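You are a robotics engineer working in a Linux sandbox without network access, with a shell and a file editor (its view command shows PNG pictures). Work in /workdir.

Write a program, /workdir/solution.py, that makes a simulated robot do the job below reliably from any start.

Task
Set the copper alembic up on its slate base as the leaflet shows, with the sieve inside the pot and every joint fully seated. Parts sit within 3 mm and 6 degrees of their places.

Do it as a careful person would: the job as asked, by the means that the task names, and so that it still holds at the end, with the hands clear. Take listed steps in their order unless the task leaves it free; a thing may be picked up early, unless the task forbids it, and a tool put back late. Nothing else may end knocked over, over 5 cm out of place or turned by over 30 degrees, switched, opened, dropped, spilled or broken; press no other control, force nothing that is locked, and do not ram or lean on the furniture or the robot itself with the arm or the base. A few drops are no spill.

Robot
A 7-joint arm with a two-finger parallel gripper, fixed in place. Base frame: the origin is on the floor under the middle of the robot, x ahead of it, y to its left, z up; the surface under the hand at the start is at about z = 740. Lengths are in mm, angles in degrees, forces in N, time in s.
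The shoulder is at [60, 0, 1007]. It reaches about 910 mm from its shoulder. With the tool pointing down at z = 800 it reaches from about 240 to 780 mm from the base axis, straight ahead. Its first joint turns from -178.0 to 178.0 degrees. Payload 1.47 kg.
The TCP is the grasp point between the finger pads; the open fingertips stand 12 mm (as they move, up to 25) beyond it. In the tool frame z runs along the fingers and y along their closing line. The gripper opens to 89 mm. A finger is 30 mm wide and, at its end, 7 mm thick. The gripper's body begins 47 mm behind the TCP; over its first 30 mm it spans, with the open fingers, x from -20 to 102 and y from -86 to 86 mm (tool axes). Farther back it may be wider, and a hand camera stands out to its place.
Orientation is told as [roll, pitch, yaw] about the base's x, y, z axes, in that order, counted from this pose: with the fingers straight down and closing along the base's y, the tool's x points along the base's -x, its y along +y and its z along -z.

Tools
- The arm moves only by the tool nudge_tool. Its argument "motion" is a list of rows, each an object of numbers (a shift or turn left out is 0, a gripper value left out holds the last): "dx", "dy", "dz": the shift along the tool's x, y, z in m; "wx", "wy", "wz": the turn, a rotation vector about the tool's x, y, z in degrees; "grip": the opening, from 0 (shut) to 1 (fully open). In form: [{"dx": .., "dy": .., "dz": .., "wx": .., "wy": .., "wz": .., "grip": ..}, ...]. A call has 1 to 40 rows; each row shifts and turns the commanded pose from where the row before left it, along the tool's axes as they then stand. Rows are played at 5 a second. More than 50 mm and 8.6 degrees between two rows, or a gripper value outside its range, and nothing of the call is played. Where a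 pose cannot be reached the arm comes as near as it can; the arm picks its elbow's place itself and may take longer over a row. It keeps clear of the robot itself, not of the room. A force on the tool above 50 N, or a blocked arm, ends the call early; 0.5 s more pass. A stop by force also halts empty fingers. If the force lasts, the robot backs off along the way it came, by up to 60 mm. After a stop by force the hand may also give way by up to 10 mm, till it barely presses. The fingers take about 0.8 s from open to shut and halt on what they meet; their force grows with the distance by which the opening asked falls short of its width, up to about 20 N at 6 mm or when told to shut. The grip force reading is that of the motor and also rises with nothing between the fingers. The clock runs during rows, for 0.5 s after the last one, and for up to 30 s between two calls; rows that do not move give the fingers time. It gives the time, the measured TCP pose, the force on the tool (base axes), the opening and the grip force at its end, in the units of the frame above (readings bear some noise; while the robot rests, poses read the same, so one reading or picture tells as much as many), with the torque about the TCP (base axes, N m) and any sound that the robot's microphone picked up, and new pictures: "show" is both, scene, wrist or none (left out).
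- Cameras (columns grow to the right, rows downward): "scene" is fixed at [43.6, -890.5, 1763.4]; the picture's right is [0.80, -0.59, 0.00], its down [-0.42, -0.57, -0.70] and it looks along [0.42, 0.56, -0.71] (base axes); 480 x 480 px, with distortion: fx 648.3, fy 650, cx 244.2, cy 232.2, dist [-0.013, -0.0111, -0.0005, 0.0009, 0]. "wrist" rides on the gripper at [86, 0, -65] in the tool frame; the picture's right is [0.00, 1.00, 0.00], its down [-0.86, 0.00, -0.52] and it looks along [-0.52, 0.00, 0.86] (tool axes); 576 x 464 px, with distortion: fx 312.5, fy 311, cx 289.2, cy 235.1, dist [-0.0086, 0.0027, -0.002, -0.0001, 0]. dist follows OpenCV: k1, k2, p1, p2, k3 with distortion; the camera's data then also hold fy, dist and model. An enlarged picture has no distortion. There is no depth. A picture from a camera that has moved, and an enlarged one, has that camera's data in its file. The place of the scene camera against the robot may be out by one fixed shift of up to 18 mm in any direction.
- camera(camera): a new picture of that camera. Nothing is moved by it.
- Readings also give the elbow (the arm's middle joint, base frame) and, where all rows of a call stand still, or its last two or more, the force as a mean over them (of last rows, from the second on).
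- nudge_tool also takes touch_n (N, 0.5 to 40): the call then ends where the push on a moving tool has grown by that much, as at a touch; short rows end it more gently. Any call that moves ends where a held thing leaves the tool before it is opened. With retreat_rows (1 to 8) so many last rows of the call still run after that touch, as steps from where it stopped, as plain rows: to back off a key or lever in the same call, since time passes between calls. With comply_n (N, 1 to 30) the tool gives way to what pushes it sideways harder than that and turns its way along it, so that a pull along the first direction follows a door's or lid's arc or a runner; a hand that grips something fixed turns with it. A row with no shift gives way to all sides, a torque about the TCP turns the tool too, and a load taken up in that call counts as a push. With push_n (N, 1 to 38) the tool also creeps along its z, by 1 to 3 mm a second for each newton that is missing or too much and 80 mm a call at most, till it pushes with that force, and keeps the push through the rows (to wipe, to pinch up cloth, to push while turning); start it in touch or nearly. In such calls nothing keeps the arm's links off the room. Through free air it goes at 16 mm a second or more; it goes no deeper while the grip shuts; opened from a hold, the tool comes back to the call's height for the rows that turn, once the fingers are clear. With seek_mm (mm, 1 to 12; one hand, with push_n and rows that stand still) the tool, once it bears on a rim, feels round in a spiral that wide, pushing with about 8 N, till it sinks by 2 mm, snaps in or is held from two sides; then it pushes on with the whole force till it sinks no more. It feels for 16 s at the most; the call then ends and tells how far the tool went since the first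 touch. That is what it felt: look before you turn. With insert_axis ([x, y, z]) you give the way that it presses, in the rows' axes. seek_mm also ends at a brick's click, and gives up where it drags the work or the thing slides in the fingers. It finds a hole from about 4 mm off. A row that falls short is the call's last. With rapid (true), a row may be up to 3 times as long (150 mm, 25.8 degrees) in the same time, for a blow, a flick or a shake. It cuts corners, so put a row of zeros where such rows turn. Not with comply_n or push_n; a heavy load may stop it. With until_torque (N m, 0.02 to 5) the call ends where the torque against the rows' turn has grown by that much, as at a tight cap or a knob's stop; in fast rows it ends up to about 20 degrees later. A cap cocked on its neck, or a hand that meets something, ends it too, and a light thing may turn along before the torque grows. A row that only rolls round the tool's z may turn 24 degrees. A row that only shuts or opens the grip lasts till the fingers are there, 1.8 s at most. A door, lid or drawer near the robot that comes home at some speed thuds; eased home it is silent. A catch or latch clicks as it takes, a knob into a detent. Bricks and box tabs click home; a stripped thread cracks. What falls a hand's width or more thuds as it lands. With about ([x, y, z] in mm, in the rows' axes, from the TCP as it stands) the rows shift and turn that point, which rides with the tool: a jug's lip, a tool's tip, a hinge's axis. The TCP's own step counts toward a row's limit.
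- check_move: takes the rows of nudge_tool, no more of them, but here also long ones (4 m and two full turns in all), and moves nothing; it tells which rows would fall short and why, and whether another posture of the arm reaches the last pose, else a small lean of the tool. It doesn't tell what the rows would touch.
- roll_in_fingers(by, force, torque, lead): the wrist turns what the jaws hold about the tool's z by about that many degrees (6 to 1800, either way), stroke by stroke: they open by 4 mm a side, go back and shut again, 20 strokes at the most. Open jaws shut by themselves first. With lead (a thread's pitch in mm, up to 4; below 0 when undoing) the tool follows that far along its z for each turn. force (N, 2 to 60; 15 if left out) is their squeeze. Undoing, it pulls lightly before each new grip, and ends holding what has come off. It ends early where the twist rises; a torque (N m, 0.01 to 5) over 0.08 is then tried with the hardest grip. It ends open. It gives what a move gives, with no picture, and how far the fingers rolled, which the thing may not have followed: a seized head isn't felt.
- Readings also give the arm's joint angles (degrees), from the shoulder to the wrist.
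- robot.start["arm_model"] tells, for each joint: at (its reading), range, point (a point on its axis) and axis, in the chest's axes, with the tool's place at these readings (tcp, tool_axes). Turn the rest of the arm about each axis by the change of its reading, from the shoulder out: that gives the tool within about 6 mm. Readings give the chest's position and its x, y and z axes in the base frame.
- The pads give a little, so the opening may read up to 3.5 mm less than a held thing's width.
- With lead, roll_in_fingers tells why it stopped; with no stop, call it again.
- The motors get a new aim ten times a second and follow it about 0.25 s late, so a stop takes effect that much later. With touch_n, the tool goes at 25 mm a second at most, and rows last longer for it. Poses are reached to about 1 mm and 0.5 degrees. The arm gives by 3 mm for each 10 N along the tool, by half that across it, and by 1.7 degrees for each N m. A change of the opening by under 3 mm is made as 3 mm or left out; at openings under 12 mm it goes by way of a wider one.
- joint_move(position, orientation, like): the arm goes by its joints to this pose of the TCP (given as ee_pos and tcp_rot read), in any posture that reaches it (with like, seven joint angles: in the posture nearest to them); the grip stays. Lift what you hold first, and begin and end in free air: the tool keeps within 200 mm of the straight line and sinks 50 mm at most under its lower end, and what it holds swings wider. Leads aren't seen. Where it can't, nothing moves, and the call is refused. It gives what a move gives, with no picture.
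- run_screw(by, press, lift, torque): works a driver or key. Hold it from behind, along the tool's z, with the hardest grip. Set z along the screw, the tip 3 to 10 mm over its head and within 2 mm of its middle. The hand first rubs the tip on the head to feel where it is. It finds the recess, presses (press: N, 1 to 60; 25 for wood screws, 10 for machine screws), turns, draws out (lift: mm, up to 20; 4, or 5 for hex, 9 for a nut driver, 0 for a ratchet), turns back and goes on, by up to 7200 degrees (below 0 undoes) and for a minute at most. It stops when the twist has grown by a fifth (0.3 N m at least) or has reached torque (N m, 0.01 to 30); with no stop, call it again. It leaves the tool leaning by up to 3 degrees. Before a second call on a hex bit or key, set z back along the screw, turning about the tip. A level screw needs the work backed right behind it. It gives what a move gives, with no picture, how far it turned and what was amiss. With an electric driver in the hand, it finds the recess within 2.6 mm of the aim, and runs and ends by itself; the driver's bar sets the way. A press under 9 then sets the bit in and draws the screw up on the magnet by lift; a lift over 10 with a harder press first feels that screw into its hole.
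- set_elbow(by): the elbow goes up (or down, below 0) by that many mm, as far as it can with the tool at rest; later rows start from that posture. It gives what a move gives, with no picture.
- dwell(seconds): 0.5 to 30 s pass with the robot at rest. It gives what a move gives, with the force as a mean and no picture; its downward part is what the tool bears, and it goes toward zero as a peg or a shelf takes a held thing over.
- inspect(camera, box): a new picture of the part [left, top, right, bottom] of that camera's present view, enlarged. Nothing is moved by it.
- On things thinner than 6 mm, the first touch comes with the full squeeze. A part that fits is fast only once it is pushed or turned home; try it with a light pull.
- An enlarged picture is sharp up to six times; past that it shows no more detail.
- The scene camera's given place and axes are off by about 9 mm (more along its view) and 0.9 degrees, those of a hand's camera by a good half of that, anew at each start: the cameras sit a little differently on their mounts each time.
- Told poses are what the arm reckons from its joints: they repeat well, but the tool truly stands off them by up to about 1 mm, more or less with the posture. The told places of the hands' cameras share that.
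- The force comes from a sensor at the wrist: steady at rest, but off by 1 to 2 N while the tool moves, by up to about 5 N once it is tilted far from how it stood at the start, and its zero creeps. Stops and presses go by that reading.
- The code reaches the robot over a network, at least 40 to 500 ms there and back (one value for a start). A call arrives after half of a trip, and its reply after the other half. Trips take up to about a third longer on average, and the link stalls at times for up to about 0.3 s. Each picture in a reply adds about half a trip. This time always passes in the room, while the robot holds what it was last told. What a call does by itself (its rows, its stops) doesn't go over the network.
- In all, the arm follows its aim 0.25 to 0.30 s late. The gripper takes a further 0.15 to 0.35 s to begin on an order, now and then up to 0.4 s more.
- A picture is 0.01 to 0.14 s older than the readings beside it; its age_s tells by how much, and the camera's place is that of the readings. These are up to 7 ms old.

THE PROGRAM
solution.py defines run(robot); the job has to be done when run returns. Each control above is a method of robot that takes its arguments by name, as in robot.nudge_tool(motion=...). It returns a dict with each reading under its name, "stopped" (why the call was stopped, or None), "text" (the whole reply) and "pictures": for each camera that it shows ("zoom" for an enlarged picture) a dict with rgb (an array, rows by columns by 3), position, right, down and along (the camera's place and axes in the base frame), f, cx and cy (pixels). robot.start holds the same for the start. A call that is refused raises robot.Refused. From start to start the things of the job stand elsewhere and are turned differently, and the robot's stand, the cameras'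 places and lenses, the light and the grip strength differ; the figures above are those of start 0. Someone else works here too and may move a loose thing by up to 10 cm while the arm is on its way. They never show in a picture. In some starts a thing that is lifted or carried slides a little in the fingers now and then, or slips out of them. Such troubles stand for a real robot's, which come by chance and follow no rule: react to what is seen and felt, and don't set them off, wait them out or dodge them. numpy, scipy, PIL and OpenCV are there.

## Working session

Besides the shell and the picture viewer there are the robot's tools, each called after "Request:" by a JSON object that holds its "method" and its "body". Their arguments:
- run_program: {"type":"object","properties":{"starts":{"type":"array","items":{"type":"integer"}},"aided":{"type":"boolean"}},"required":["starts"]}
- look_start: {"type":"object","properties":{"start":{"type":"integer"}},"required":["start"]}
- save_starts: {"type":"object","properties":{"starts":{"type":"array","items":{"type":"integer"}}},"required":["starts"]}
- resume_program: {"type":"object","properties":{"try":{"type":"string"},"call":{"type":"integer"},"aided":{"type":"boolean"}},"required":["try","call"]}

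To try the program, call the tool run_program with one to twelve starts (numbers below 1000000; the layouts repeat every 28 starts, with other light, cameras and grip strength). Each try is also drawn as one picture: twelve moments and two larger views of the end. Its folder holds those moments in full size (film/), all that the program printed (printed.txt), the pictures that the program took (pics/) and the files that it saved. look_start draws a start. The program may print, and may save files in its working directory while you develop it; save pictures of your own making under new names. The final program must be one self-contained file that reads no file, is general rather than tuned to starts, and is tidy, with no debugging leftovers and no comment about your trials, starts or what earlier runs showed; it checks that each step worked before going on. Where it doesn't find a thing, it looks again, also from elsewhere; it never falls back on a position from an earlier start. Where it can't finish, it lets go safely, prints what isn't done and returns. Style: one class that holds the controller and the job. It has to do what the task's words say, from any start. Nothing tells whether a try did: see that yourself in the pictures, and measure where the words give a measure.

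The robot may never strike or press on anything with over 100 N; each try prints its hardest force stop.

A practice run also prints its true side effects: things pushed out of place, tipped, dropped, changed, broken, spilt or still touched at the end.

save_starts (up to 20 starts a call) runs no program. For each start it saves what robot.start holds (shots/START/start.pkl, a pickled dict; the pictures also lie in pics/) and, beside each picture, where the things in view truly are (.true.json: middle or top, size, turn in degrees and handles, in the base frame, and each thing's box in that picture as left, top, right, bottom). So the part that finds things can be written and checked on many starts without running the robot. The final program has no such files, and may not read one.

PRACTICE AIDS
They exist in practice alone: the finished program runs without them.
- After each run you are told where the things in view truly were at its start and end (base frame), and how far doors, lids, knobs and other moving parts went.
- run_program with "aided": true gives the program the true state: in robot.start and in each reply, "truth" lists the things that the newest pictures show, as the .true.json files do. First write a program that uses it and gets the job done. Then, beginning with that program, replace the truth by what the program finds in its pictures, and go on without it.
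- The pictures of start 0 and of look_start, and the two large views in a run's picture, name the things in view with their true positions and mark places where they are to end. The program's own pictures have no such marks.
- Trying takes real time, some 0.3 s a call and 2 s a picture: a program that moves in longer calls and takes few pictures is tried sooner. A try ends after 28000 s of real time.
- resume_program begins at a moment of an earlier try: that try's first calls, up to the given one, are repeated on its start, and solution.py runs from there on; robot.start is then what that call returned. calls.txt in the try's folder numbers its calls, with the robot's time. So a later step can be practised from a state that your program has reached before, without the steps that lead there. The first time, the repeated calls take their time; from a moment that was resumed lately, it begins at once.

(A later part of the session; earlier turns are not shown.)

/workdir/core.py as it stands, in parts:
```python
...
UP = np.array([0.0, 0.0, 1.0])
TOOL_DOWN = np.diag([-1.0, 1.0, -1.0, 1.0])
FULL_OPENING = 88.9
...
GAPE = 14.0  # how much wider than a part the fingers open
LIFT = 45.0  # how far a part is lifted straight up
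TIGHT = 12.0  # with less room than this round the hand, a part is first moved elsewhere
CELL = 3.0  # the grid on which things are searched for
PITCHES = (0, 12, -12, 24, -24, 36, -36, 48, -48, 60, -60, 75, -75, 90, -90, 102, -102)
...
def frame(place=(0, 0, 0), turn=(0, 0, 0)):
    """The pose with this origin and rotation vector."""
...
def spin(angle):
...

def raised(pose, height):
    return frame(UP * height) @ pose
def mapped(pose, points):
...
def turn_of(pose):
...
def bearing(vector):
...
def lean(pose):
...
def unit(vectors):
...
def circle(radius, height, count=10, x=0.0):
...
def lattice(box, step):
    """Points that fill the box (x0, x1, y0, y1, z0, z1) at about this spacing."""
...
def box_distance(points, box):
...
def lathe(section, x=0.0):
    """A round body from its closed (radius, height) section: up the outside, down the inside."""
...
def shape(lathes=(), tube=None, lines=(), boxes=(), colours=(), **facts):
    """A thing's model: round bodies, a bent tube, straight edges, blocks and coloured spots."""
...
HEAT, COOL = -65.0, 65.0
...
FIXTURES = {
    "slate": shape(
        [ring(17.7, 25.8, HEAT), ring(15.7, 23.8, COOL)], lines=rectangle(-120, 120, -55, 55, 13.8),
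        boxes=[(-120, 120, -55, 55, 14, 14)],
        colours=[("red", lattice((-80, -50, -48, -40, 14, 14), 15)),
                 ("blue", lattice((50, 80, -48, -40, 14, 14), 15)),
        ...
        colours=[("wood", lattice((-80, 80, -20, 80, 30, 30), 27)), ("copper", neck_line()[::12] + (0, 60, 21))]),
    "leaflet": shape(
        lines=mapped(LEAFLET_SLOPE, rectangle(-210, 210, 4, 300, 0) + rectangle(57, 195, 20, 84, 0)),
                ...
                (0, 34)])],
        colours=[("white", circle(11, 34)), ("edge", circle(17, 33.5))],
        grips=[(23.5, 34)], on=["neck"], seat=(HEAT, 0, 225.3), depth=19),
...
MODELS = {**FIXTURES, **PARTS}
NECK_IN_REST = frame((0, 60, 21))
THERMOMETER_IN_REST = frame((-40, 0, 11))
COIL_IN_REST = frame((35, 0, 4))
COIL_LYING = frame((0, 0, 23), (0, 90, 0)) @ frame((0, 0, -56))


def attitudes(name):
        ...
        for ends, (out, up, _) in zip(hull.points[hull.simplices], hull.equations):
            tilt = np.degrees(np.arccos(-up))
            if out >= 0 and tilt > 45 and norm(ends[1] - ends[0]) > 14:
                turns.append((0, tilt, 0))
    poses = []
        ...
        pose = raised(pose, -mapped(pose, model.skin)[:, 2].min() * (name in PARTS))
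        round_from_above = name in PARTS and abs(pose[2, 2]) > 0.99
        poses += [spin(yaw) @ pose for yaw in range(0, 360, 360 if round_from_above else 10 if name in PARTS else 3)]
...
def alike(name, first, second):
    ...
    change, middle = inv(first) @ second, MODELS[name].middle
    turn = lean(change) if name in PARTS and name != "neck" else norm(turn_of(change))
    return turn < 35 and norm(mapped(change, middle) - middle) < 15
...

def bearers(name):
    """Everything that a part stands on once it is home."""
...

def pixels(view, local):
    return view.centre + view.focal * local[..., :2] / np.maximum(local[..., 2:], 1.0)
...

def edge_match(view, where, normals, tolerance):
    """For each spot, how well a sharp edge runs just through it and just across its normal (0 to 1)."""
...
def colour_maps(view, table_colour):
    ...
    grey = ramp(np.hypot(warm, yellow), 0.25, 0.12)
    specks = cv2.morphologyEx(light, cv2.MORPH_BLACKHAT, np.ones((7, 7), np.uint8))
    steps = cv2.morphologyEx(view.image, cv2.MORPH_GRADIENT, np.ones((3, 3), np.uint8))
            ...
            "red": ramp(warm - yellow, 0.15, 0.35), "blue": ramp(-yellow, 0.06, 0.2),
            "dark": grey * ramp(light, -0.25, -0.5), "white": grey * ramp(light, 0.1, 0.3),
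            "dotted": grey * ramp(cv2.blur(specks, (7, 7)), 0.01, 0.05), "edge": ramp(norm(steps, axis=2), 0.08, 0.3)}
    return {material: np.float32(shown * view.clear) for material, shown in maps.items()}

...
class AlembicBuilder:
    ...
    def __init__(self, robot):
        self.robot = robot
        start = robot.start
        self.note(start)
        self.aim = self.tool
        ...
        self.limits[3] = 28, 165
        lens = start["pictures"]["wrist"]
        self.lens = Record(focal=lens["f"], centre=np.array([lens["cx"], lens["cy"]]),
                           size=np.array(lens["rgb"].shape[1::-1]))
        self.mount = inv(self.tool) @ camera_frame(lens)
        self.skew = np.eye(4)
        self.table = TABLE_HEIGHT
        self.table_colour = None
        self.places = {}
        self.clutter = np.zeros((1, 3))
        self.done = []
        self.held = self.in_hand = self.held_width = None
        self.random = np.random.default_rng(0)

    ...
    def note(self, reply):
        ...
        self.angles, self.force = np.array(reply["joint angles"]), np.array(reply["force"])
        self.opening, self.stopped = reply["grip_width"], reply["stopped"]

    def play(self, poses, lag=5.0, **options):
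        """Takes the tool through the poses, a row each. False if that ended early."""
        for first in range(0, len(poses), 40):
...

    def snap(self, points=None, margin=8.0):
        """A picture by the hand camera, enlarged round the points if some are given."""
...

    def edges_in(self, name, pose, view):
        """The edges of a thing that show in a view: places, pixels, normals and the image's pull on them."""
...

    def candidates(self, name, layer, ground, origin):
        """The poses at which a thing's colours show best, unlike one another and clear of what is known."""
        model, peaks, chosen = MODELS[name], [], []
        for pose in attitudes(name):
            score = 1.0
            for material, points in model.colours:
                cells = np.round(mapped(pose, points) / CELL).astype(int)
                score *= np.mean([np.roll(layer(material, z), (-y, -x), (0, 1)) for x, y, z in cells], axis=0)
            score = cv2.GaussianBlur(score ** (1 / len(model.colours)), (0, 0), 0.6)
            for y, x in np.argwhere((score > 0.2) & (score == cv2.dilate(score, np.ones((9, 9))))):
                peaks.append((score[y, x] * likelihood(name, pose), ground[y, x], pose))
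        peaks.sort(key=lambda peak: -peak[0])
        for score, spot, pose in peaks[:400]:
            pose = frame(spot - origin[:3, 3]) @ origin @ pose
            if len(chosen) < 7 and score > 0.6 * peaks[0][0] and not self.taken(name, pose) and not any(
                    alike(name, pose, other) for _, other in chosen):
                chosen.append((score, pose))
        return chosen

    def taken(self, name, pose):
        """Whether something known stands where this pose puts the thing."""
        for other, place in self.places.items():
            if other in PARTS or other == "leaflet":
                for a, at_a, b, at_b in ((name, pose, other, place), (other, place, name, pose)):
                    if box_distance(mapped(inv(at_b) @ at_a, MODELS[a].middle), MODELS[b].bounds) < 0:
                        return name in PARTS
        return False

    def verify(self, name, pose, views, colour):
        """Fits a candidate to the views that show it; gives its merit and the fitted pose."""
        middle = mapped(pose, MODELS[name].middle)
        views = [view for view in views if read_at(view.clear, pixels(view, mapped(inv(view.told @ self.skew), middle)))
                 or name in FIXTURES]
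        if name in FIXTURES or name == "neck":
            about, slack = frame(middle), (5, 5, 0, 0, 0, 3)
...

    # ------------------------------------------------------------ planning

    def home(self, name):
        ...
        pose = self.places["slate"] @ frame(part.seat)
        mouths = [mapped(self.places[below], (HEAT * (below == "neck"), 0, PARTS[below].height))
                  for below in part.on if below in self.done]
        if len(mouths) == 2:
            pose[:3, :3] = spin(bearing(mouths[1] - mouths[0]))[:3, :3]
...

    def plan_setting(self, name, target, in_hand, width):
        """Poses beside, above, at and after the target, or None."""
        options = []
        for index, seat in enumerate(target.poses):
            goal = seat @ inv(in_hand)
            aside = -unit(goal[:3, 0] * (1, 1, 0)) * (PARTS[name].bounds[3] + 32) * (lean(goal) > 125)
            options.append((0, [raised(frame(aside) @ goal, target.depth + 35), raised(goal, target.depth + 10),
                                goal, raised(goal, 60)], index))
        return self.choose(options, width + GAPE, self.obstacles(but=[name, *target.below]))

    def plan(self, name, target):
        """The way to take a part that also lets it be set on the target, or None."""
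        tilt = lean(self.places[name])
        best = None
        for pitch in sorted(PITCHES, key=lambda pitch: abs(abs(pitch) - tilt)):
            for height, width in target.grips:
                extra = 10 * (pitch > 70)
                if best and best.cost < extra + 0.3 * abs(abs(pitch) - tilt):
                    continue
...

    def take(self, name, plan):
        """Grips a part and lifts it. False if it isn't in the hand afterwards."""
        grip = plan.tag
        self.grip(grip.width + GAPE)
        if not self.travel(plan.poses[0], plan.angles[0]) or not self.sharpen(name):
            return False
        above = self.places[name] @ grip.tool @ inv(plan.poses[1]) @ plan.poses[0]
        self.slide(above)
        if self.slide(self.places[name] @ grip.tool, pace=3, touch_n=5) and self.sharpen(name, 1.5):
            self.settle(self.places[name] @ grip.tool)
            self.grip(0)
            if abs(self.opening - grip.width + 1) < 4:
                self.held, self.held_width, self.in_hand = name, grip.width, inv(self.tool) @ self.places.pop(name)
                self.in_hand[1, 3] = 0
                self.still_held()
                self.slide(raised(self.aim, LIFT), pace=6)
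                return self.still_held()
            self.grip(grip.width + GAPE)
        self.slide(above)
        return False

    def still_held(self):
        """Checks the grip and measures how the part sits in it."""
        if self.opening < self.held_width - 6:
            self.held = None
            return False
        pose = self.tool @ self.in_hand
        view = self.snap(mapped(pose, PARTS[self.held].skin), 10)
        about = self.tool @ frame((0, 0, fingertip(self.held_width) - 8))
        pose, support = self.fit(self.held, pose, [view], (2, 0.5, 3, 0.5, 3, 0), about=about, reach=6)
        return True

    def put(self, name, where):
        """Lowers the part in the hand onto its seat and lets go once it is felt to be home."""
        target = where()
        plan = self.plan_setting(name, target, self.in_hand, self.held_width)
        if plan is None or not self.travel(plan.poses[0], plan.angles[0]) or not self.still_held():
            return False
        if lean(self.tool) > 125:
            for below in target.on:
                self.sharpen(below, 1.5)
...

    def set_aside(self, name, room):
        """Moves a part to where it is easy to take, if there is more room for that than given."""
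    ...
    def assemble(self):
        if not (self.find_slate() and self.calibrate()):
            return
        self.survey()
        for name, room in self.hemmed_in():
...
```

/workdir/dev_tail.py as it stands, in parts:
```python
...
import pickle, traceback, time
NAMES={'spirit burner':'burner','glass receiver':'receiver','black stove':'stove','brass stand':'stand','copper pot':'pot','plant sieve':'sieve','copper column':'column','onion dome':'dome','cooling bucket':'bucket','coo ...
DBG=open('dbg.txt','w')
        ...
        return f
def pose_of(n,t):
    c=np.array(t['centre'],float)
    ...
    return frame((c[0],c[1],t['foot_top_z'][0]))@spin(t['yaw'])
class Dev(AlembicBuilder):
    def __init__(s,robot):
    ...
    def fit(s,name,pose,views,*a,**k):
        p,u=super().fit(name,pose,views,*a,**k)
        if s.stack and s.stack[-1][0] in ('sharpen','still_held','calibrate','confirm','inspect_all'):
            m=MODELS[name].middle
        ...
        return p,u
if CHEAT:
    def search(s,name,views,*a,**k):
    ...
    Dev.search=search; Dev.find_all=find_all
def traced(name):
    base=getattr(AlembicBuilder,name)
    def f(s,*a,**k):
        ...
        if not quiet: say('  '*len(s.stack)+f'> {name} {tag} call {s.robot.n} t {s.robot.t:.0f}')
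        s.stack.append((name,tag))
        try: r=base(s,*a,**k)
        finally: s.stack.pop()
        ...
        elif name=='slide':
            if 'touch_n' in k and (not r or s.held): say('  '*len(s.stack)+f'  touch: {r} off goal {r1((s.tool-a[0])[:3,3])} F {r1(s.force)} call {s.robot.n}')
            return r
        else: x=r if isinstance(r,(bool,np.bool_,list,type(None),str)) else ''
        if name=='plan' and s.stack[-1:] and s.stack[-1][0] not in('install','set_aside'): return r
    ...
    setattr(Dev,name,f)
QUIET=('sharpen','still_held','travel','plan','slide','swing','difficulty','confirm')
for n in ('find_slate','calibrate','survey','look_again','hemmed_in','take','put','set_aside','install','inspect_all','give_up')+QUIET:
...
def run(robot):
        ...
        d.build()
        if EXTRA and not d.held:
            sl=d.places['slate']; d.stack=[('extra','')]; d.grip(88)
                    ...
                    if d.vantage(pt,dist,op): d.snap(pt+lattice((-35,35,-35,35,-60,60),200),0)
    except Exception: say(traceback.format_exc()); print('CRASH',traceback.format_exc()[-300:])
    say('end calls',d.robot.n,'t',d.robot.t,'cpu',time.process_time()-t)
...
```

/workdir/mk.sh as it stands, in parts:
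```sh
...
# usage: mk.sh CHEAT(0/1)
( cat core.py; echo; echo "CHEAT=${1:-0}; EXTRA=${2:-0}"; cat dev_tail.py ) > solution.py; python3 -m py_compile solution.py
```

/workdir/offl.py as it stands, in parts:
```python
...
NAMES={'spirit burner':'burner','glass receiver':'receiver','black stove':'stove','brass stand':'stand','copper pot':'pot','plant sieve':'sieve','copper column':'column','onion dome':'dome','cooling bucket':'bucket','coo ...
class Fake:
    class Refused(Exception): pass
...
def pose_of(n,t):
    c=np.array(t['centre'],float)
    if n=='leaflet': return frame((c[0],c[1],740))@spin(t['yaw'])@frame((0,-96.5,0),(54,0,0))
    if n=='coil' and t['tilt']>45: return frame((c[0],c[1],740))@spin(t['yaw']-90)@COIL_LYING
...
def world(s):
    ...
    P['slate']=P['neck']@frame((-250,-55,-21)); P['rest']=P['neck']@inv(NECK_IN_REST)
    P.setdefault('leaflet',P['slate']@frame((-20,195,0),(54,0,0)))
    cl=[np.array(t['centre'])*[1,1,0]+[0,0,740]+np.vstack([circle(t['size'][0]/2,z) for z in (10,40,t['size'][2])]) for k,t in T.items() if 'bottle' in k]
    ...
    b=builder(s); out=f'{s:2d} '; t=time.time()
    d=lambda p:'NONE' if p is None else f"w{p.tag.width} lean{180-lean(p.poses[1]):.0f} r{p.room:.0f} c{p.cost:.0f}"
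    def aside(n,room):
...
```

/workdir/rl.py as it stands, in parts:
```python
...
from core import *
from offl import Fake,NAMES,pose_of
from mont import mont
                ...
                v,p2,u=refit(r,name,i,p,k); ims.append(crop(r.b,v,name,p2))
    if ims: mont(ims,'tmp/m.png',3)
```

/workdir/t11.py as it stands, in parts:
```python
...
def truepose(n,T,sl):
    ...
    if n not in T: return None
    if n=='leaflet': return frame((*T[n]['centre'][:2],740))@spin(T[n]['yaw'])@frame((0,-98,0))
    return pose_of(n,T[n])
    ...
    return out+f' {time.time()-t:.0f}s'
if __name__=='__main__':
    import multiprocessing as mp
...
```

```bash
cd /workdir && python3 - <<'E'
s=open('core.py').read()
def rep(a,b):
    global s
    assert s.count(a)==1,(a,s.count(a))
    s=s.replace(a,b)
def between(a,b,new):
    global s
    i=s.index(a); j=s.index(b,i); s=s[:i]+new+s[j:]
rep("THERMOMETER_IN_REST = frame((-40, 0, 11))\nCOIL_IN_REST = frame((35, 0, 4))\nCOIL_LYING = frame((0, 0, 23), (0, 90, 0)) @ frame((0, 0, -56))\n","")
rep("NECK_IN_REST = frame((0, 60, 21))\n",'''IN_REST = {"neck": frame((0, 60, 20)), "thermometer": frame((-40, 0, 13)), "coil": frame((35, 0, 4))}
WORK_AREA = (-570, 420, -240, 360)
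''')
rep('("edge", circle(17, 33.5))]','("edge", circle(17, 33.5)), ("pale", circle(13, 9))]')
rep('''"white": grey * ramp(light, 0.1, 0.3),
''','''"white": grey * ramp(light, 0.1, 0.3),
            "pale": grey * ramp(light, -0.6, -0.35), "table": table, "other": 1 - table,
''')
rep("    specks = cv2","    table = grey * ramp(light, -0.5, -0.35) * ramp(light, 0.28, 0.18)\n    specks = cv2")
rep('''        self.opening, self.stopped = reply["grip_width"], reply["stopped"]
''','''        self.opening, self.stopped = reply["grip_width"], reply["stopped"]
        if self.held and (self.opening < self.held_width - 5.5 or "left the tool" in (self.stopped or "")):
            self.held, self.last_seen[self.held] = None, self.tool[:3, 3]
''')
rep("self.held, self.last_seen[self.held] = None, self.tool[:3, 3]","self.last_seen[self.held], self.held = self.tool[:3, 3], None")
rep("        start = robot.start\n","        self.held = self.held_width = self.in_hand = self.seen_in_hand = None\n        start = robot.start\n")
rep("        self.held = self.in_hand = self.held_width = None\n","")
rep("        self.places = {}\n","        self.places, self.last_seen = {}, {}\n")

between("    def snap(self","    def edges_in(",'''    def view_from(self, tool, lens):
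        """What a camera with this lens would have in sight: where the fingers and their load hide things."""
        view = Record(told=tool @ self.mount, focal=lens.focal, centre=lens.centre,
                      clear=np.pad(np.ones(lens.size[::-1] - 8, np.float32), 4),
                      load=self.held and (self.held, tool @ self.in_hand))
        for box in hand_boxes(self.opening)[:6]:
            corners = pixels(view, mapped(inv(self.mount @ self.skew), lattice(box, 1e3)))
            cv2.fillConvexPoly(view.clear, cv2.convexHull(corners.astype(np.int32)), 0)
        return view

    def snap(self, points=None, margin=8.0):
        """A picture by the hand camera, enlarged round the points if some are given."""
        low, high = np.zeros(2), self.lens.size
        if points is not None:
            local = mapped(inv(self.tool @ self.mount @ self.skew), points)
            spots = pixels(self.lens, local)
            half = np.ptp(spots, axis=0) / 2 + margin * self.lens.focal / local[:, 2].mean()
            half = self.lens.size / 2 * np.clip((2 * half / self.lens.size).max(), 0.2, 1)
            middle = np.clip((spots.min(0) + spots.max(0)) / 2, half, self.lens.size - half)
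            low, high = middle - half, middle + half
        box = [int(round(value)) for value in (*low, *high)]
        picture = self.robot.inspect(camera="wrist", box=box)["pictures"]["zoom"]
        view = self.view_from(self.tool, lens_of(picture))
        view.told = camera_frame(picture)
        view.image = cv2.GaussianBlur(np.log(picture["rgb"].astype(np.float32) + 25), (0, 0), 1.0)
        return view

    def go_to_best(self, options, wanted=30):
        """Takes the tool to the best of the (cost, pose) options."""
        plan = self.choose([(cost, [pose], None) for cost, pose in options], self.opening, self.obstacles(),
                           self.held is not None, wanted)
        return plan is not None and self.travel(plan.poses[0], plan.angles[0])

    def aimed(self, point, distance, turn):
        """The tool pose, turned so from pointing down, that has the point in front of the camera."""
        sight = mapped(self.mount @ self.skew, (0, -0.1 * distance, distance))
        return frame(point) @ turn @ TOOL_DOWN @ frame(-sight)

    def look_down(self, point, distance):
        """A whole picture of the point from as nearly straight above as the arm allows."""
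        options = [(0.5 * abs(pitch - 26) + 0.2 * more, self.aimed(point, distance + more, spin(yaw) @ tilt(pitch)))
                   for yaw, pitch, more in itertools.product(range(0, 360, 20), (-15, 0, 13, 26, 40, 55), (0, 90))]
        return [self.snap()] if self.go_to_best(options, wanted=45) else []

    def look_closely(self, name, spot, tool):
        """Takes the tool, turned as given, to where the camera looks down on a spot of a thing unhindered."""
        back = unit(-(tool @ self.mount)[:3, 2] * (1, 1, 0))
        camera = (tool @ self.mount @ self.skew)[:3, 3]
        sights = []
        for behind, aside, above in itertools.product((-10, 25, 60, 120), (0, -30, 30, -65, 65), (130, 170, 220)):
            shift = behind * back + aside * np.cross(UP, back) + above * UP
            pose = frame(spot + shift - camera) @ tool
            shown = self.edges_in(name, self.places[name], self.view_from(pose, self.lens))[0]
            sights.append(((norm(shown - spot, axis=1) < 45).sum(), 0.2 * np.hypot(behind, aside) + 0.1 * above, pose))
        most = max(count for count, _, _ in sights)
        return self.go_to_best([(cost - 60 * count / most, pose) for count, cost, pose in sights if count > 0.4 * most])

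''')
rep('''        lens = start["pictures"]["wrist"]
        self.lens = Record(focal=lens["f"], centre=np.array([lens["cx"], lens["cy"]]),
                           size=np.array(lens["rgb"].shape[1::-1]))
        self.mount = inv(self.tool) @ camera_frame(lens)
''','''        self.lens = lens_of(start["pictures"]["wrist"])
        self.mount = inv(self.tool) @ camera_frame(start["pictures"]["wrist"])
''')
rep("def pixels(view","""def lens_of(picture):
    return Record(focal=picture["f"], centre=np.array([picture["cx"], picture["cy"]]),
                  size=np.array(picture["rgb"].shape[1::-1]))


def pixels(view""")
rep("def raised(","""def tilt(pitch, roll=0):
    return frame(turn=(roll, pitch, 0))


def raised(""")
rep("""            tilt = np.degrees(np.arccos(-up))
            if out >= 0 and tilt > 45 and norm(ends[1] - ends[0]) > 14:
                turns.append((0, tilt, 0))""","""            if out >= 0 and up > -0.7 and norm(ends[1] - ends[0]) > 15:
                turns.append((0, np.degrees(np.arccos(-up)), 0))""")

between("    def candidates(self","    def taken(",'''    def candidates(self, name, layer, ground, origin):
        """The poses at which a thing's colours show, each with its score, the best first."""
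        model, peaks = MODELS[name], []
        for pose in attitudes(name):
            score = 1.0
            for material, points in model.colours:
                cells = np.round(mapped(pose, points) / CELL).astype(int)
                score *= np.mean([np.roll(layer(material, z), (-y, -x), (0, 1)) for x, y, z in cells], axis=0)
            score = cv2.GaussianBlur(score ** (1 / len(model.colours)), (0, 0), 0.6)
            for y, x in np.argwhere((score > 0.3) & (score == cv2.dilate(score, np.ones((9, 9))))):
                peaks.append((score[y, x] * likelihood(name, pose), ground[y, x], pose))
        peaks.sort(key=lambda peak: -peak[0])
        found = [(score, frame(spot - origin[:3, 3]) @ origin @ pose) for score, spot, pose in peaks[:1500]]
        if name in IN_REST and "rest" in self.places:
            found.insert(0, (0.6, self.places["rest"] @ IN_REST[name]))
        return found

''')
between("    def verify(self","    # ------------------------------------------------------------ planning",'''    def showing(self, name, pose, views):
        """The views that have a good part of a thing in sight."""
        points = mapped(pose, MODELS[name].skin)
        return [view for view in views if read_at(view.clear, pixels(
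            view, mapped(inv(view.told @ self.skew), points))).mean() > (0.6 if name in PARTS else 0.15)]

    def verify(self, name, pose, views):
        """Fits a rough pose to the views; gives the fitted pose and its support."""
        roll = 100 if name == "coil" else 4 if name == "neck" or name in FIXTURES else 0
        slack = (4, 4, 4, 6, 6, roll) if 20 < lean(pose) < 160 else (4, 4, 8 * (name == "slate"), 0, 0, roll)
        return self.fit(name, pose, self.showing(name, pose, views), slack, pose @ frame(MODELS[name].middle), 7)

    def search(self, names, views, origin, area=WORK_AREA):
        """Looks for the things in the views and notes where they are, the surest first."""
        ground = self.ground(origin, area)
        layer = self.colour_layers(views, ground)
        waiting = {name: self.candidates(name, layer, ground, origin) for name in names}
        trials = []
        while waiting:
            trials = [trial for trial in trials if trial.name in waiting and not self.taken(trial.name, trial.pose)]
            for name, queue in waiting.items():
                own = [trial for trial in trials if trial.name == name]
                while queue and len(own) < 8 and all(trial.merit < 0.62 * queue[0][0] for trial in own):
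                    colour, rough = queue.pop(0)
                    if not any(alike(name, rough, trial.rough) for trial in own) and not self.taken(name, rough):
                        pose, support = self.verify(name, rough, views)
                        own.append(Record(name=name, rough=rough, pose=pose, merit=colour * support))
                        trials.append(own[-1])
            best = max(trials, key=lambda trial: trial.merit, default=None)
            if best is None or best.merit < 0.15:
                return
            self.places[best.name] = best.pose
            del waiting[best.name]

    def find_clutter(self, views):
        """Notes whatever else stands up from the table."""
        ground = self.ground(self.places["slate"], (WORK_AREA[0], 340, -170, 300))
        layer = self.colour_layers(views, ground)
        known = np.vstack([mapped(pose, MODELS[name].skin) for name, pose in self.places.items()])
        unknown = cKDTree(known[:, :2]).query(ground[..., :2])[0] > 16
        cloud = [np.zeros((1, 3))]
        for level in range(7, 40, 4):
            filled = np.uint8((layer("table", level) < 0.1) & (layer("other", level) > 0.65) & unknown)
            unknown = cv2.dilate(cv2.erode(filled, np.ones((3, 3))), np.ones((5, 5))) > 0
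            cloud.append(ground[::2, ::2][unknown[::2, ::2]] + UP * CELL * (level + 2))
        self.clutter = np.vstack(cloud)

    def find_slate(self):
        """Turns the elbow up and looks over the table from high above until the slate shows."""
        goal = frame((400, 100, self.tool[2, 3] + 80)) @ spin(195) @ TOOL_DOWN
        self.swing(goal, self.postures([goal])[0][0])
        for azimuth in (15, -25, 55, -5, 35, -50, 80):
            spot = mapped(spin(azimuth), (560, 0, self.table))
            views = self.look_down(spot, 450)
            if views:
                self.table_colour = commonest_colour(views)
                self.search(["slate"], views, frame(spot), (-330, 330, -420, 420))
                if "slate" in self.places and self.calibrate():
                    return True
                self.places.pop("slate", None)
        return False

    def calibrate(self):
        """Measures the slate and the camera's mount together, from pictures taken all round."""
        slate, self.skew = self.places["slate"], np.eye(4)
        away = bearing(slate[:3, 3])
        views = []
        for yaw, pitch, roll, distance in ((180, 26, 0, 300), (180, 0, 0, 230), (240, 10, 25, 260), (290, 0, 0, 240),
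                                           (180, 50, 0, 260), (120, 10, -25, 260), (70, 0, 0, 240)):
            turns = [(abs(more), spin(away + yaw + more) @ tilt(pitch, roll)) for more in (0, -20, 20, -40, 40)]
            if self.go_to_best([(cost, self.aimed(slate[:3, 3] + 14 * UP, distance, turn)) for cost, turn in turns]):
                views.append(self.snap(mapped(slate, MODELS["slate"].skin), 25))
        sightings = [(view, *self.fit("slate", slate, [view], (12, 12, 10, 0, 0, 2), reach=20)) for view in views]
        good = [(view, pose) for view, pose, support in sightings if support > SEEN]
        if len(good) < 4:
            return False
        terms = np.vstack([np.c_[np.eye(3), -view.told[:3, :3]] for view, _ in good])
        answer = np.linalg.lstsq(terms, np.ravel([pose[:3, 3] for _, pose in good]), rcond=None)[0]
        slate, self.skew = good[0][1], frame(answer[3:])
        slate[:3, 3] = answer[:3]
        for reach in (4, 1.5):
            slate, support = self.fit("slate", slate, views, (3, 3, 3, 0, 0, 1), reach=reach,
                                      mount_slack=(3, 3, 3, 0.7, 0.7, 0.7))
        self.places["slate"], self.table = slate, slate[2, 3]
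        return support > SEEN

    def look_over(self, spots, distance):
        return [view for x, y in spots for view in self.look_down(mapped(self.places["slate"], (x, y, 0)), distance)]

    def missing(self, models):
        return [name for name in models if name not in self.places and name != self.held]

    def survey(self):
        """Looks over the whole work area, first from high up, and finds whatever is missing."""
        views = self.look_over([(-400, 0), (-170, 70), (60, 70), (280, 0)], 430)
        self.table_colour = commonest_colour(views)
        self.search(self.missing(FIXTURES), views, self.places["slate"])
        views += self.look_over([(x, -110) for x in (310, 130, -50, -230, -410)], 310)
        if "leaflet" in self.places:
            views += self.look_over([(x, 110) for x in (-410, -230, -50, 130, 310)], 310)
        self.review(views)
        self.search(self.missing(FIXTURES), views, self.places["slate"])
        self.search(self.missing(PARTS), views, self.places["slate"])
        self.find_clutter(views)

    def review(self, views):
        """Forgets the loose parts that the views don't show where they were."""
        for name in [name for name in PARTS if name in self.places and name not in self.done]:
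            if len(self.showing(name, self.places[name], views)) > 1:
                self.places[name], support = self.verify(name, self.places[name], views)
                if support < 0.25:
                    self.last_seen[name] = self.places.pop(name)[:3, 3]

    def sharpen(self, name, spot=None, slack=3.0):
        """Measures where a thing stands from a picture enlarged round it, or round a spot of it."""
        pose, model = self.places[name], MODELS[name]
        points = mapped(pose, model.skin)
        if name in FIXTURES:
            points = points[norm(points - spot, axis=1) < 45]
        view = self.snap(points, 6 + slack)
        turn = slack if name == "neck" or 20 < lean(pose) < 160 else 0
        about = frame(mapped(pose, model.middle))
        pose, support = self.fit(name, pose, [view], (slack, slack, 0, 0, 0, turn), about, 1.5 * slack)
        if support > SEEN:
            self.places[name] = pose
        return support > SEEN

    def look_again(self, name):
        """Looks for a part that isn't where it was: round about, then everywhere."""
        if name in self.places:
            self.last_seen[name] = self.places.pop(name)[:3, 3]
        self.grip(FULL_OPENING)
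        if name in self.last_seen:
            x, y, _ = mapped(inv(self.places["slate"]), self.last_seen[name])
            views = self.look_over([(x + 70, y - 50), (x + 70, y + 40), (x - 70, y + 40), (x - 70, y - 50)], 310)
            self.review(views)
            self.search(self.missing(PARTS), views, self.places["slate"], (x - 240, x + 240, y - 240, y + 240))
        if self.missing(PARTS):
            self.survey()
        return name in self.places

''')
rep("def edge_match(","""def commonest_colour(views):
    return np.median(np.vstack([view.image[view.clear > 0][::20] for view in views]), axis=0)


def edge_match(""")
rep("CELL = 3.0","SEEN = 0.33  # with this share of its edges in an enlarged picture, a thing is there\nCELL = 3.0")
rep("THERMOMETER_IN_REST","IN_REST[name]")
rep('''        mouths = [mapped(self.places[below], (HEAT * (below == "neck"), 0, PARTS[below].height))
                  for below in part.on if below in self.done]
''','''        mouths = [mapped(self.places[below], mouth(below, name)) for below in part.on if below in self.done]
''')
rep("def bearers(",'''def mouth(bearer, name):
    """Where a part goes into its bearer, in the bearer's frame."""
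    if bearer == "rest":
        return IN_REST[name][:3, 3] * (1, 1, 0) + 30 * UP
    return np.array([PARTS[name].seat[0] * (bearer in ("slate", "neck")), 0, MODELS[bearer].height])


def bearers(''')
between("    def plan_setting(","    def plan(self",'''    def plan_setting(self, name, target, in_hand, width):
        """Poses above, at and after the target, or None."""
        goals = [seat @ inv(in_hand) for seat in target.poses]
        options = [(0, [raised(goal, target.depth + 12), goal, raised(goal, 60)], index)
                   for index, goal in enumerate(goals)]
        return self.choose(options, width + GAPE, self.obstacles(but=[name, *target.below]))

''')
rep("        tilt = lean(self.places[name])\n","        slant = lean(self.places[name])\n")
rep("abs(abs(pitch) - tilt)):","abs(abs(pitch) - slant)):")
rep("abs(abs(pitch) - tilt):","abs(abs(pitch) - slant):")
between("    def take(self","    def set_aside(",'''    def take(self, name, plan):
        """Grips a part and lifts it. False if it isn't in the hand afterwards."""
        grip, part = plan.tag, PARTS[name]
        self.grip(FULL_OPENING)
        top = mapped(self.places[name], part.middle) * (1, 1, 0) + UP * mapped(self.places[name], part.skin)[:, 2].max()
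        if not self.look_closely(name, top, plan.poses[1]) or not self.sharpen(name):
            return False
        grasp = self.places[name] @ grip.tool
        above = grasp @ inv(plan.poses[1]) @ plan.poses[0]
        self.grip(grip.width + GAPE)
        if not self.travel(above, plan.angles[0]) or not self.is_at(name, self.places[name]):
            return False
        if self.slide(grasp, pace=3, touch_n=5):
            self.settle(grasp)
            if self.is_at(name, self.places[name]):
                self.grip(0)
                if abs(self.opening - grip.width + 1) < 4:
                    return self.lift(name, grip.width)
                self.grip(grip.width + GAPE)
        self.slide(above, pace=8)
        return False

    def is_at(self, name, pose):
        """Whether a picture shows the part at this pose."""
        middle = mapped(pose, PARTS[name].middle)
        view = self.snap(mapped(pose, PARTS[name].skin))
        seen, support = self.fit(name, pose, [view], (2, 2, 1, 1, 1, 1), frame(middle))
        return support > 0.25 and norm(mapped(seen, PARTS[name].middle) - middle) < 4

    def lift(self, name, width):
        self.held, self.held_width, self.in_hand = name, width, inv(self.tool) @ self.places.pop(name)
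        self.in_hand[1, 3] -= mapped(self.in_hand, (0, 0, (inv(self.in_hand))[2, 3]))[1]
        self.seen_in_hand = self.see_in_hand(self.in_hand)
        self.slide(raised(self.aim, LIFT), pace=6)
        return self.held is not None

    def see_in_hand(self, expected):
        """How the part is seen to sit in the hand."""
        pose = self.tool @ expected
        view = self.snap(mapped(pose, PARTS[self.held].skin), 12)
        about = self.tool @ frame((0, 0, fingertip(self.held_width) - 8))
        pose, support = self.fit(self.held, pose, [view], (2, 0.5, 2, 0.5, 2, 0.5), about)
        wide = self.fit(self.held, pose, [view], (6, 0.5, 6, 0.5, 8, 0.5), about, 14)
        return inv(self.tool) @ (wide[0] if wide[1] > support + 0.08 else pose)

    def follow_slide(self):
        """Takes into account how far the part has slid in the fingers."""
        seen = self.see_in_hand(self.seen_in_hand)
        self.in_hand, self.seen_in_hand = seen @ inv(self.seen_in_hand) @ self.in_hand, seen

    def lower(self, goal):
        """Lowers the tool by touch till it sinks no more; gives how far above the goal that is."""
        for _ in range(8):
            height = self.tool[2, 3]
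            untouched = self.slide(raised(self.aim, goal[2, 3] - 6 - self.aim[2, 3]), pace=1.2, touch_n=5)
            if untouched or height - self.tool[2, 3] < 0.7 or self.tool[2, 3] < goal[2, 3] + 0.7 or not self.held:
                break
        return self.tool[2, 3] - goal[2, 3]

    def put(self, name, where):
        """Sets the part in the hand on its seat and lets go once it is felt to be home."""
        for offset in ((0, 0), (0, 0), (1.7, 0), (-1.7, 0), (0, 1.7), (0, -1.7)):
            self.follow_slide()
            target = where()
            plan = self.plan_setting(name, target, self.in_hand, self.held_width)
            if plan is None:
                return False
            for below in target.on * (not any(offset)):
                spot = mapped(self.places[below], mouth(below, name))
                if self.look_closely(below, spot, plan.poses[1]) and self.held:
                    self.sharpen(below, spot, 2)
                if not self.held:
                    return False
            seat = frame((*offset, 0)) @ where().poses[plan.tag]
            arrived = self.travel(raised(seat @ inv(self.in_hand), target.depth + 12), plan.angles[0])
            if not self.held:
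                return False
            if arrived:
                self.follow_slide()
                goal = seat @ inv(self.in_hand)
                self.slide(raised(goal, target.depth + 5), pace=4)
                self.settle(raised(goal, target.depth + 5))
                gap = self.held and self.lower(goal)
                if self.held and -5 < gap < 3:
                    return self.let_go(name, seat)
                self.slide(raised(self.aim, goal[2, 3] + target.depth + 20 - self.aim[2, 3]), pace=4)
            if not self.held:
                return False
        return False

    def let_go(self, name, seat):
        """Opens the fingers, draws the hand off and sees that the part stays on its seat."""
        self.places[name], self.held = seat, None
        self.grip(self.held_width + GAPE)
        self.slide(raised(self.aim, 60), pace=8)
        self.grip(FULL_OPENING)
        return self.sharpen(name, slack=2) and norm(self.places[name][:3, 3] - seat[:3, 3]) < 5

''')
rep('''        if not (self.find_slate() and self.calibrate()):
            return
''','''        if not self.find_slate():
            return
''')
open('core.py','w').write(s)

s=open('offl.py').read()
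s=s.replace("class Fake:","COIL_LYING=frame((0,0,23),(0,90,0))@frame((0,0,-56)); NECK_IN_REST=IN_REST['neck']\nclass Fake:")
s=s.replace("@frame((0,-96.5,0),(54,0,0))","@frame((0,-98,0))").replace("frame((-20,195,0),(54,0,0))","frame((-20,195,0))").replace("180-lean(p.poses[1])","180-lean(p.poses[1])")
open('offl.py','w').write(s)
s=open('rl.py').read().replace("from offl import Fake,NAMES,pose_of","from offl import Fake,NAMES,pose_of,NECK_IN_REST"); open('rl.py','w').write(s)
E
cat > t18.py <<'E'
from t11 import *
def one(d):
    r=Run(d); T={}
    V=r.survey()
    for l in r.L[:V[-1].index+1]: T.update(l['truth'])
    v0=r.view(0); b=r.b; sl=r.end['slate']; out=d[-7:]; t=time.time()
    sk=b.skew; b.skew=np.eye(4); b.places={}; v0=r.view(0); b.table_colour=commonest_colour([v0])
    b.search(['slate'],[v0],frame(mapped(spin(15),(560,0,740))),(-330,330,-420,420))
    out+=' slate '+(str(np.round(b.places['slate'][:3,3]-sl[:3,3]))+str(round(bearing((inv(sl)@b.places['slate'])[:3,0]),1)) if b.places else 'NONE')
    b.skew=sk; V=r.survey(); b.table_colour=commonest_colour(V); b.places={'slate':sl}
    b.search(['rest','leaflet'],V,sl); b.search(list(PARTS),V,sl); b.find_clutter(V)
    for n in MODELS:
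        tp=truepose(n,T,sl); m=MODELS[n].middle
        if tp is None: continue
        if n not in b.places: out+=f' |{n} NONE'; continue
        e=norm(mapped(b.places[n],m)-mapped(tp,m))
        if e>3.5 or not alike(n,tp,b.places[n]): out+=f' |{n} e{e:.0f} lean{lean(b.places[n]):.0f}'
    im=np.full((320,520,3),255,np.uint8); px=lambda P:(mapped(inv(sl),P)[:,:2]*(.5,-.5)+(300,200)).astype(int)
    for n,p in b.places.items():
        for q in px(mapped(p,MODELS[n].skin)): cv2.circle(im,tuple(q),0,(200,150,0))
    for q,z in zip(px(b.clutter[1:]),b.clutter[1:,2]-740): cv2.circle(im,tuple(q),1,(0,int(np.clip(2*z,0,255)),255-int(np.clip(2*z,0,255))),-1)
    for k,tt in T.items():
        if k not in MODELS: cv2.circle(im,tuple(px([tt['centre']])[0]),int(tt['size'][0]/4),(0,0,0))
    cv2.putText(im,d[-7:],(2,12),0,0.4,(0,0,0))
    return out+f' {len(b.clutter)} {time.time()-t:.0f}s',im
if __name__=='__main__':
    import multiprocessing as mp
    cv2.setNumThreads(1); ims=[]
    for o,im in mp.Pool(2).imap(one,ALL): print(o,flush=True); ims.append(im)
    mont(ims[:12],'tmp/m.png',3)
E
export OMP_NUM_THREADS=1 OPENBLAS_NUM_THREADS=1; rm tmp/m.png; python3 t18.py
```

```text
_start1 slate [1. 1. 1.]0.2 |thermometer e803 lean0 6907 14s
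start10 slate [ 4. -3.  0.]-0.5 |sieve NONE 2209 15s
start14 slate [-8. -1. -0.]-0.2 2413 13s
start16 slate [ 7. -1. -3.]0.2 2702 18s
start18 slate [-1. -2.  1.]0.5 3001 13s
start23 slate [ 4.  8. -1.]-0.0 |rest e4 lean0 |receiver e286 lean100 |neck e4 lean0 2502 16s
start26 slate [-3.  1. -9.]-0.4 2157 20s
_start3 slate [5. 3. 2.]0.3 2005 16s
_start5 slate [2. 9. 6.]0.0 2384 15s
_start7 slate [  0. -11. -10.]0.1 2822 14s
_start4 slate [-0. -2. -5.]0.8 2535 21s
_start0 slate [-3. -1.  9.]-0.3 |receiver e4 lean0 |stove e4 lean0 |sieve e4 lean0 |coil e3 lean88 1843 23s
_start2 slate [-6. -1.  4.]-0.1 2337 17s
start20 slate [-4. -5.  0.]-0.1 1576 12s
```

View /workdir/tmp/m.png

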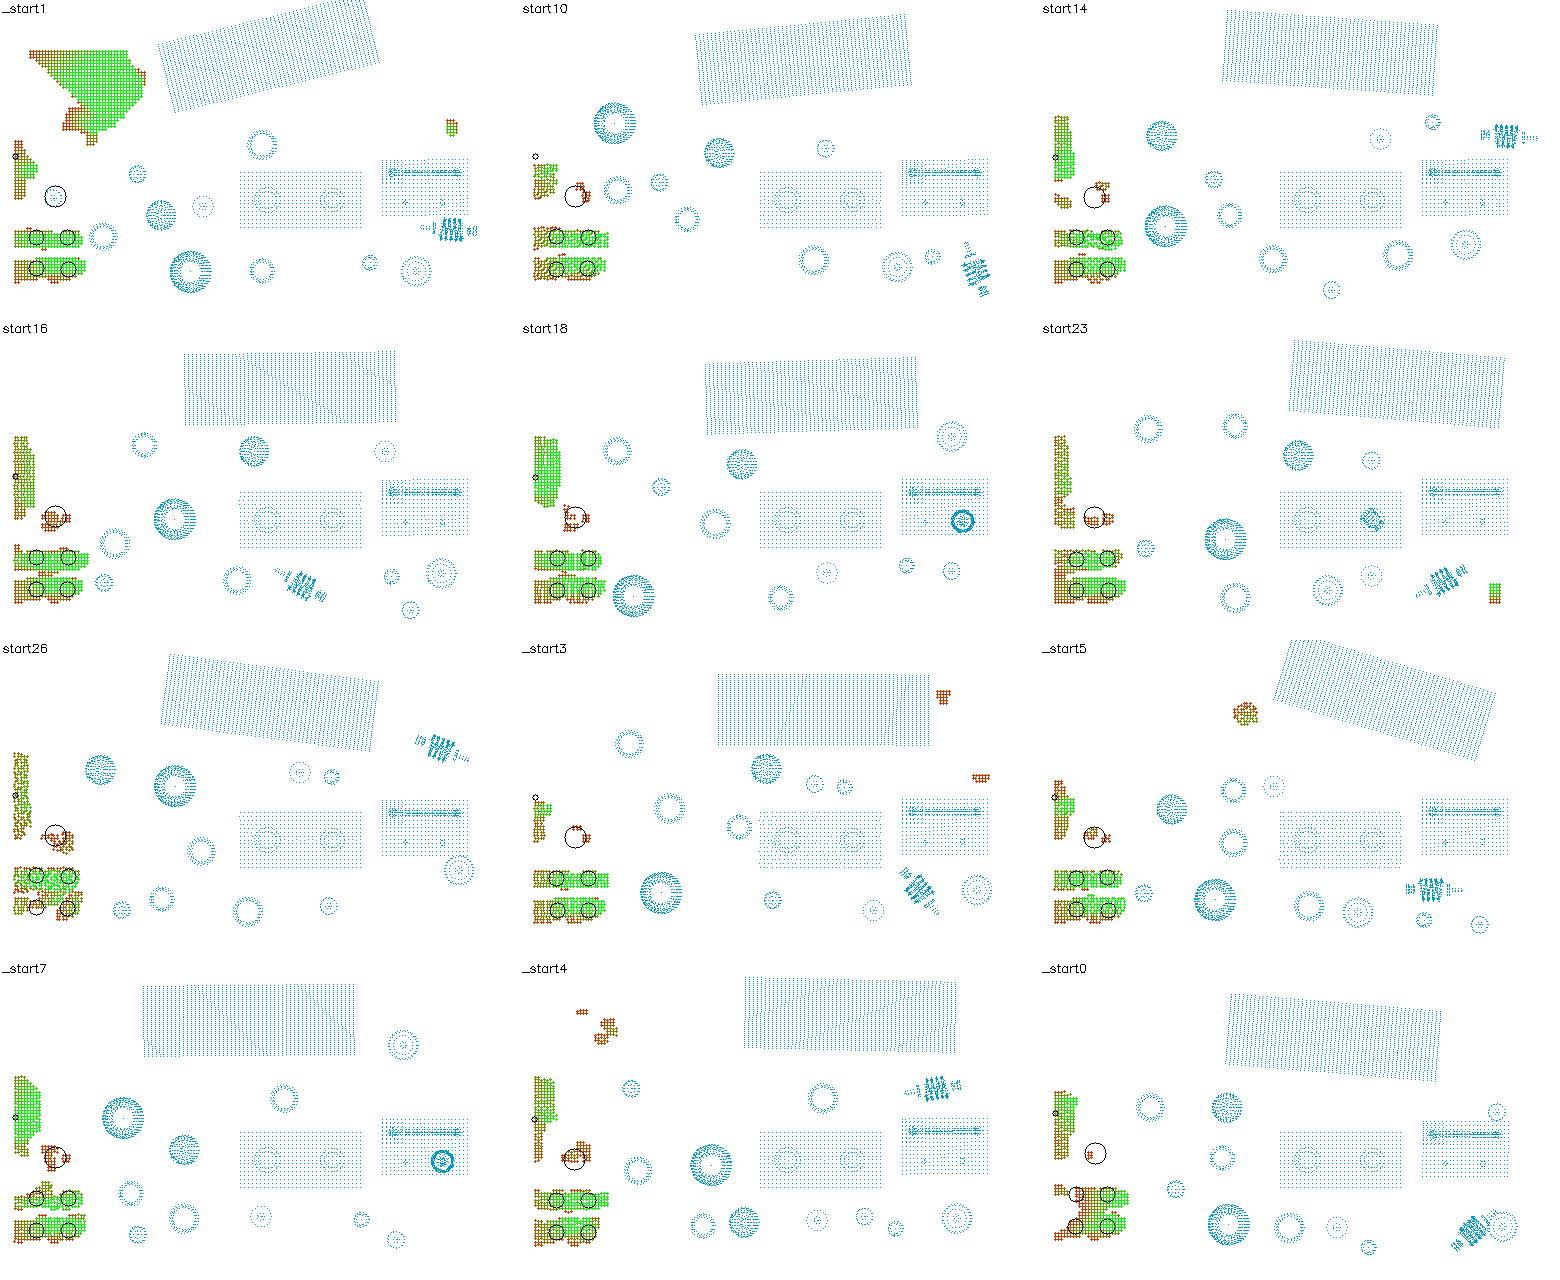

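```bash
cd /workdir && python3 - <<'E'
s=open('core.py').read()
def rep(a,b):
    global s
    assert s.count(a)==1,(a,s.count(a))
    s=s.replace(a,b)
def between(a,b,new):
    global s
    i=s.index(a); j=s.index(b,i); s=s[:i]+new+s[j:]
rep('''    "leaflet": shape(''','''    "jar": shape(
        [lathe([(0, 0), (21, 0), (21, 30), (22.5, 30), (22.5, 40), (0, 40)])],
        colours=[("pale", circle(15, 40)), ("other", circle(17, 9)), ("edge", circle(22, 40, 16))]),
    "leaflet": shape(''')
rep("round_from_above = name in PARTS and abs","round_from_above = name not in ANGULAR and abs")
rep("WORK_AREA =",'ANGULAR = ("slate", "rest", "leaflet", "neck")\nWORK_AREA =')
rep('''turn = lean(change) if name in PARTS and name != "neck" else norm(turn_of(change))''','''turn = norm(turn_of(change)) if name in ANGULAR else lean(change)''')
rep('''4 if name == "neck" or name in FIXTURES else 0''','''4 * (name in ANGULAR)''')
between("    def taken(self","    def showing(",'''    def taken(self, name, pose):
        """Whether something known stands where this pose puts the thing."""
        model = MODELS[name]
        for other, place in self.places.items():
            middle, known = mapped(inv(place) @ pose, model.middle), MODELS[other]
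            if other == "leaflet":
                if name != "rest" and box_distance(middle, known.bounds) < 0:
                    return True
            elif other not in ("slate", "rest") and name != "rest":
                near = 0.4 * (np.ptp(model.skin, axis=0).min() + np.ptp(known.skin, axis=0).min())
                if norm(middle - known.middle) < near or norm(known.skin - middle, axis=1).min() < 6:
                    return True
        return False

''')
rep('''        self.search(self.missing(FIXTURES), views, self.places["slate"])
        views +=''','''        self.search(self.missing(["rest", "leaflet"]), views, self.places["slate"])
        views +=''')
rep('''        self.search(self.missing(FIXTURES), views, self.places["slate"])
        self.search(self.missing(PARTS), views, self.places["slate"])
''','''        self.search(self.missing(MODELS), views, self.places["slate"])
''')
rep("(0.6 if name in PARTS else 0.15)","(0.15 if name == \"leaflet\" else 0.6)")
rep("            self.places[best.name] = best.pose\n","            self.places[best.name] = best.pose\n            self.found(best, trials)\n")
rep("    def find_clutter(self","    def found(self, best, trials):\n        pass\n\n    def find_clutter(self")
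open('core.py','w').write(s)

s=open('dev_tail.py').read()
rep("'alembic leaflet':'leaflet'}","'alembic leaflet':'leaflet','coffee bean jar':'jar'}")
between("def pose_of(","class Dev(","")
between("if CHEAT:","def traced(",'''def found(s,b,trials):
    t=s.robot.truth.get(b.name); o=[x.merit for x in trials if x.name==b.name and not alike(b.name,x.pose,b.pose)]
    e=norm((mapped(b.pose,(0,0,MODELS[b.name].height/2))-t['centre'])[:2]) if t and b.name in PARTS or t and b.name=='jar' else 0
    say('  '*len(s.stack),'found',b.name,f'm{b.merit:.2f} x{max(o,default=0):.2f} e{e:.0f} lean{lean(b.pose):.0f}','NOTE wrong' if e>5 else '')
Dev.found=found
''')
rep("('sharpen','still_held','calibrate','confirm','inspect_all')","('sharpen','see_in_hand','is_at','review','inspect_all')")
rep("QUIET=('sharpen','still_held','travel','plan','slide','swing','difficulty','confirm')","QUIET=('sharpen','see_in_hand','is_at','review','look_closely','lower','let_go','follow_slide','travel','plan','slide','swing','difficulty')")
rep("        else: x=r if","""        elif name=='lower':
            say('  '*len(s.stack)+f'  gap {r:.1f} drift {r1((s.tool-a[0])[:2,3])} call {s.robot.n}'); return r
        elif name in('see_in_hand','review'): return r
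        elif name=='follow_slide':
            say('  '*len(s.stack)+f'  slid {r1((s.in_hand-old)[:3,3])} {r1(turn_of(s.in_hand@inv(old)))} '+s.tr(s.held,s.tool@s.in_hand)); return r
        else: x=r if""")
rep("        s.stack.append((name,tag))\n","        s.stack.append((name,tag)); old=s.in_hand\n")
rep("            if 'touch_n' in k and (not r or s.held): say","            if 'touch_n' in k and not r: say")
between("        if EXTRA and","    except Exception","")
open('dev_tail.py','w').write(s)
E
cat > st.py <<'E'
import sys,re
for f in sys.argv[1:]:
    print('==',f); cur=''; M=[]; G=[]
    for l in open(f+'/dbg.txt'):
        l=l.rstrip(); t=l.strip()
        if '> install' in l or '> set_aside' in l: cur=l.split()[2]
        m=re.search(r'found (\w+) m([\d.]+) x([\d.]+)',l)
        if m:
            if float(m[2])<0.24 or float(m[2])-float(m[3])<0.06 or 'NOTE' in l or cur: print(' ',t)
            continue
        m=re.search(r'gap (\S+) drift \[(.*?), (.*?)\]',l)
        if m:
            G.append(f'{cur[:3]}{m[1]}')
            if abs(float(m[1]))>2 or max(abs(float(m[2])),abs(float(m[3])))>1.2: print(' ',cur,t)
            continue
        m=re.search(r'slid \[(.*?)\] \[(.*?)\]',l)
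        if m:
            if max(abs(float(x)) for x in (m[1]+','+m[2]).split(','))>1.5: print(' ',cur,t)
            continue
        if 'touch:' in l:
            if 'off goal' in l and cur and 'take' in last: print(' ',cur,t)
            continue
        if t.startswith('> '): last=t
        m=re.search(r'fit (\w+) \[(\d+)\] u([\d.]+)(?: .*err \[(.*?), (.*?), (.*?)\] tilt ([\d.]+)/(\d+))?',l)
        if m:
            if float(m[3])<0.38 or m[4] and (max(abs(float(m[i])) for i in (4,5,6))>3 or abs(float(m[7])-float(m[8]))>3): print(' ',t[:150])
        elif 'False' in l or 'STOP' in l or 'SOUND' in l or '> look_again' in l or '> set_aside' in l or l.startswith('end') or 'Error' in l or 'File' in l or 'NOTE' in l: print(' ',t[:170])
    print('  gaps',' '.join(G))
E
./mk.sh 0 0
```

```text
(no output)
```

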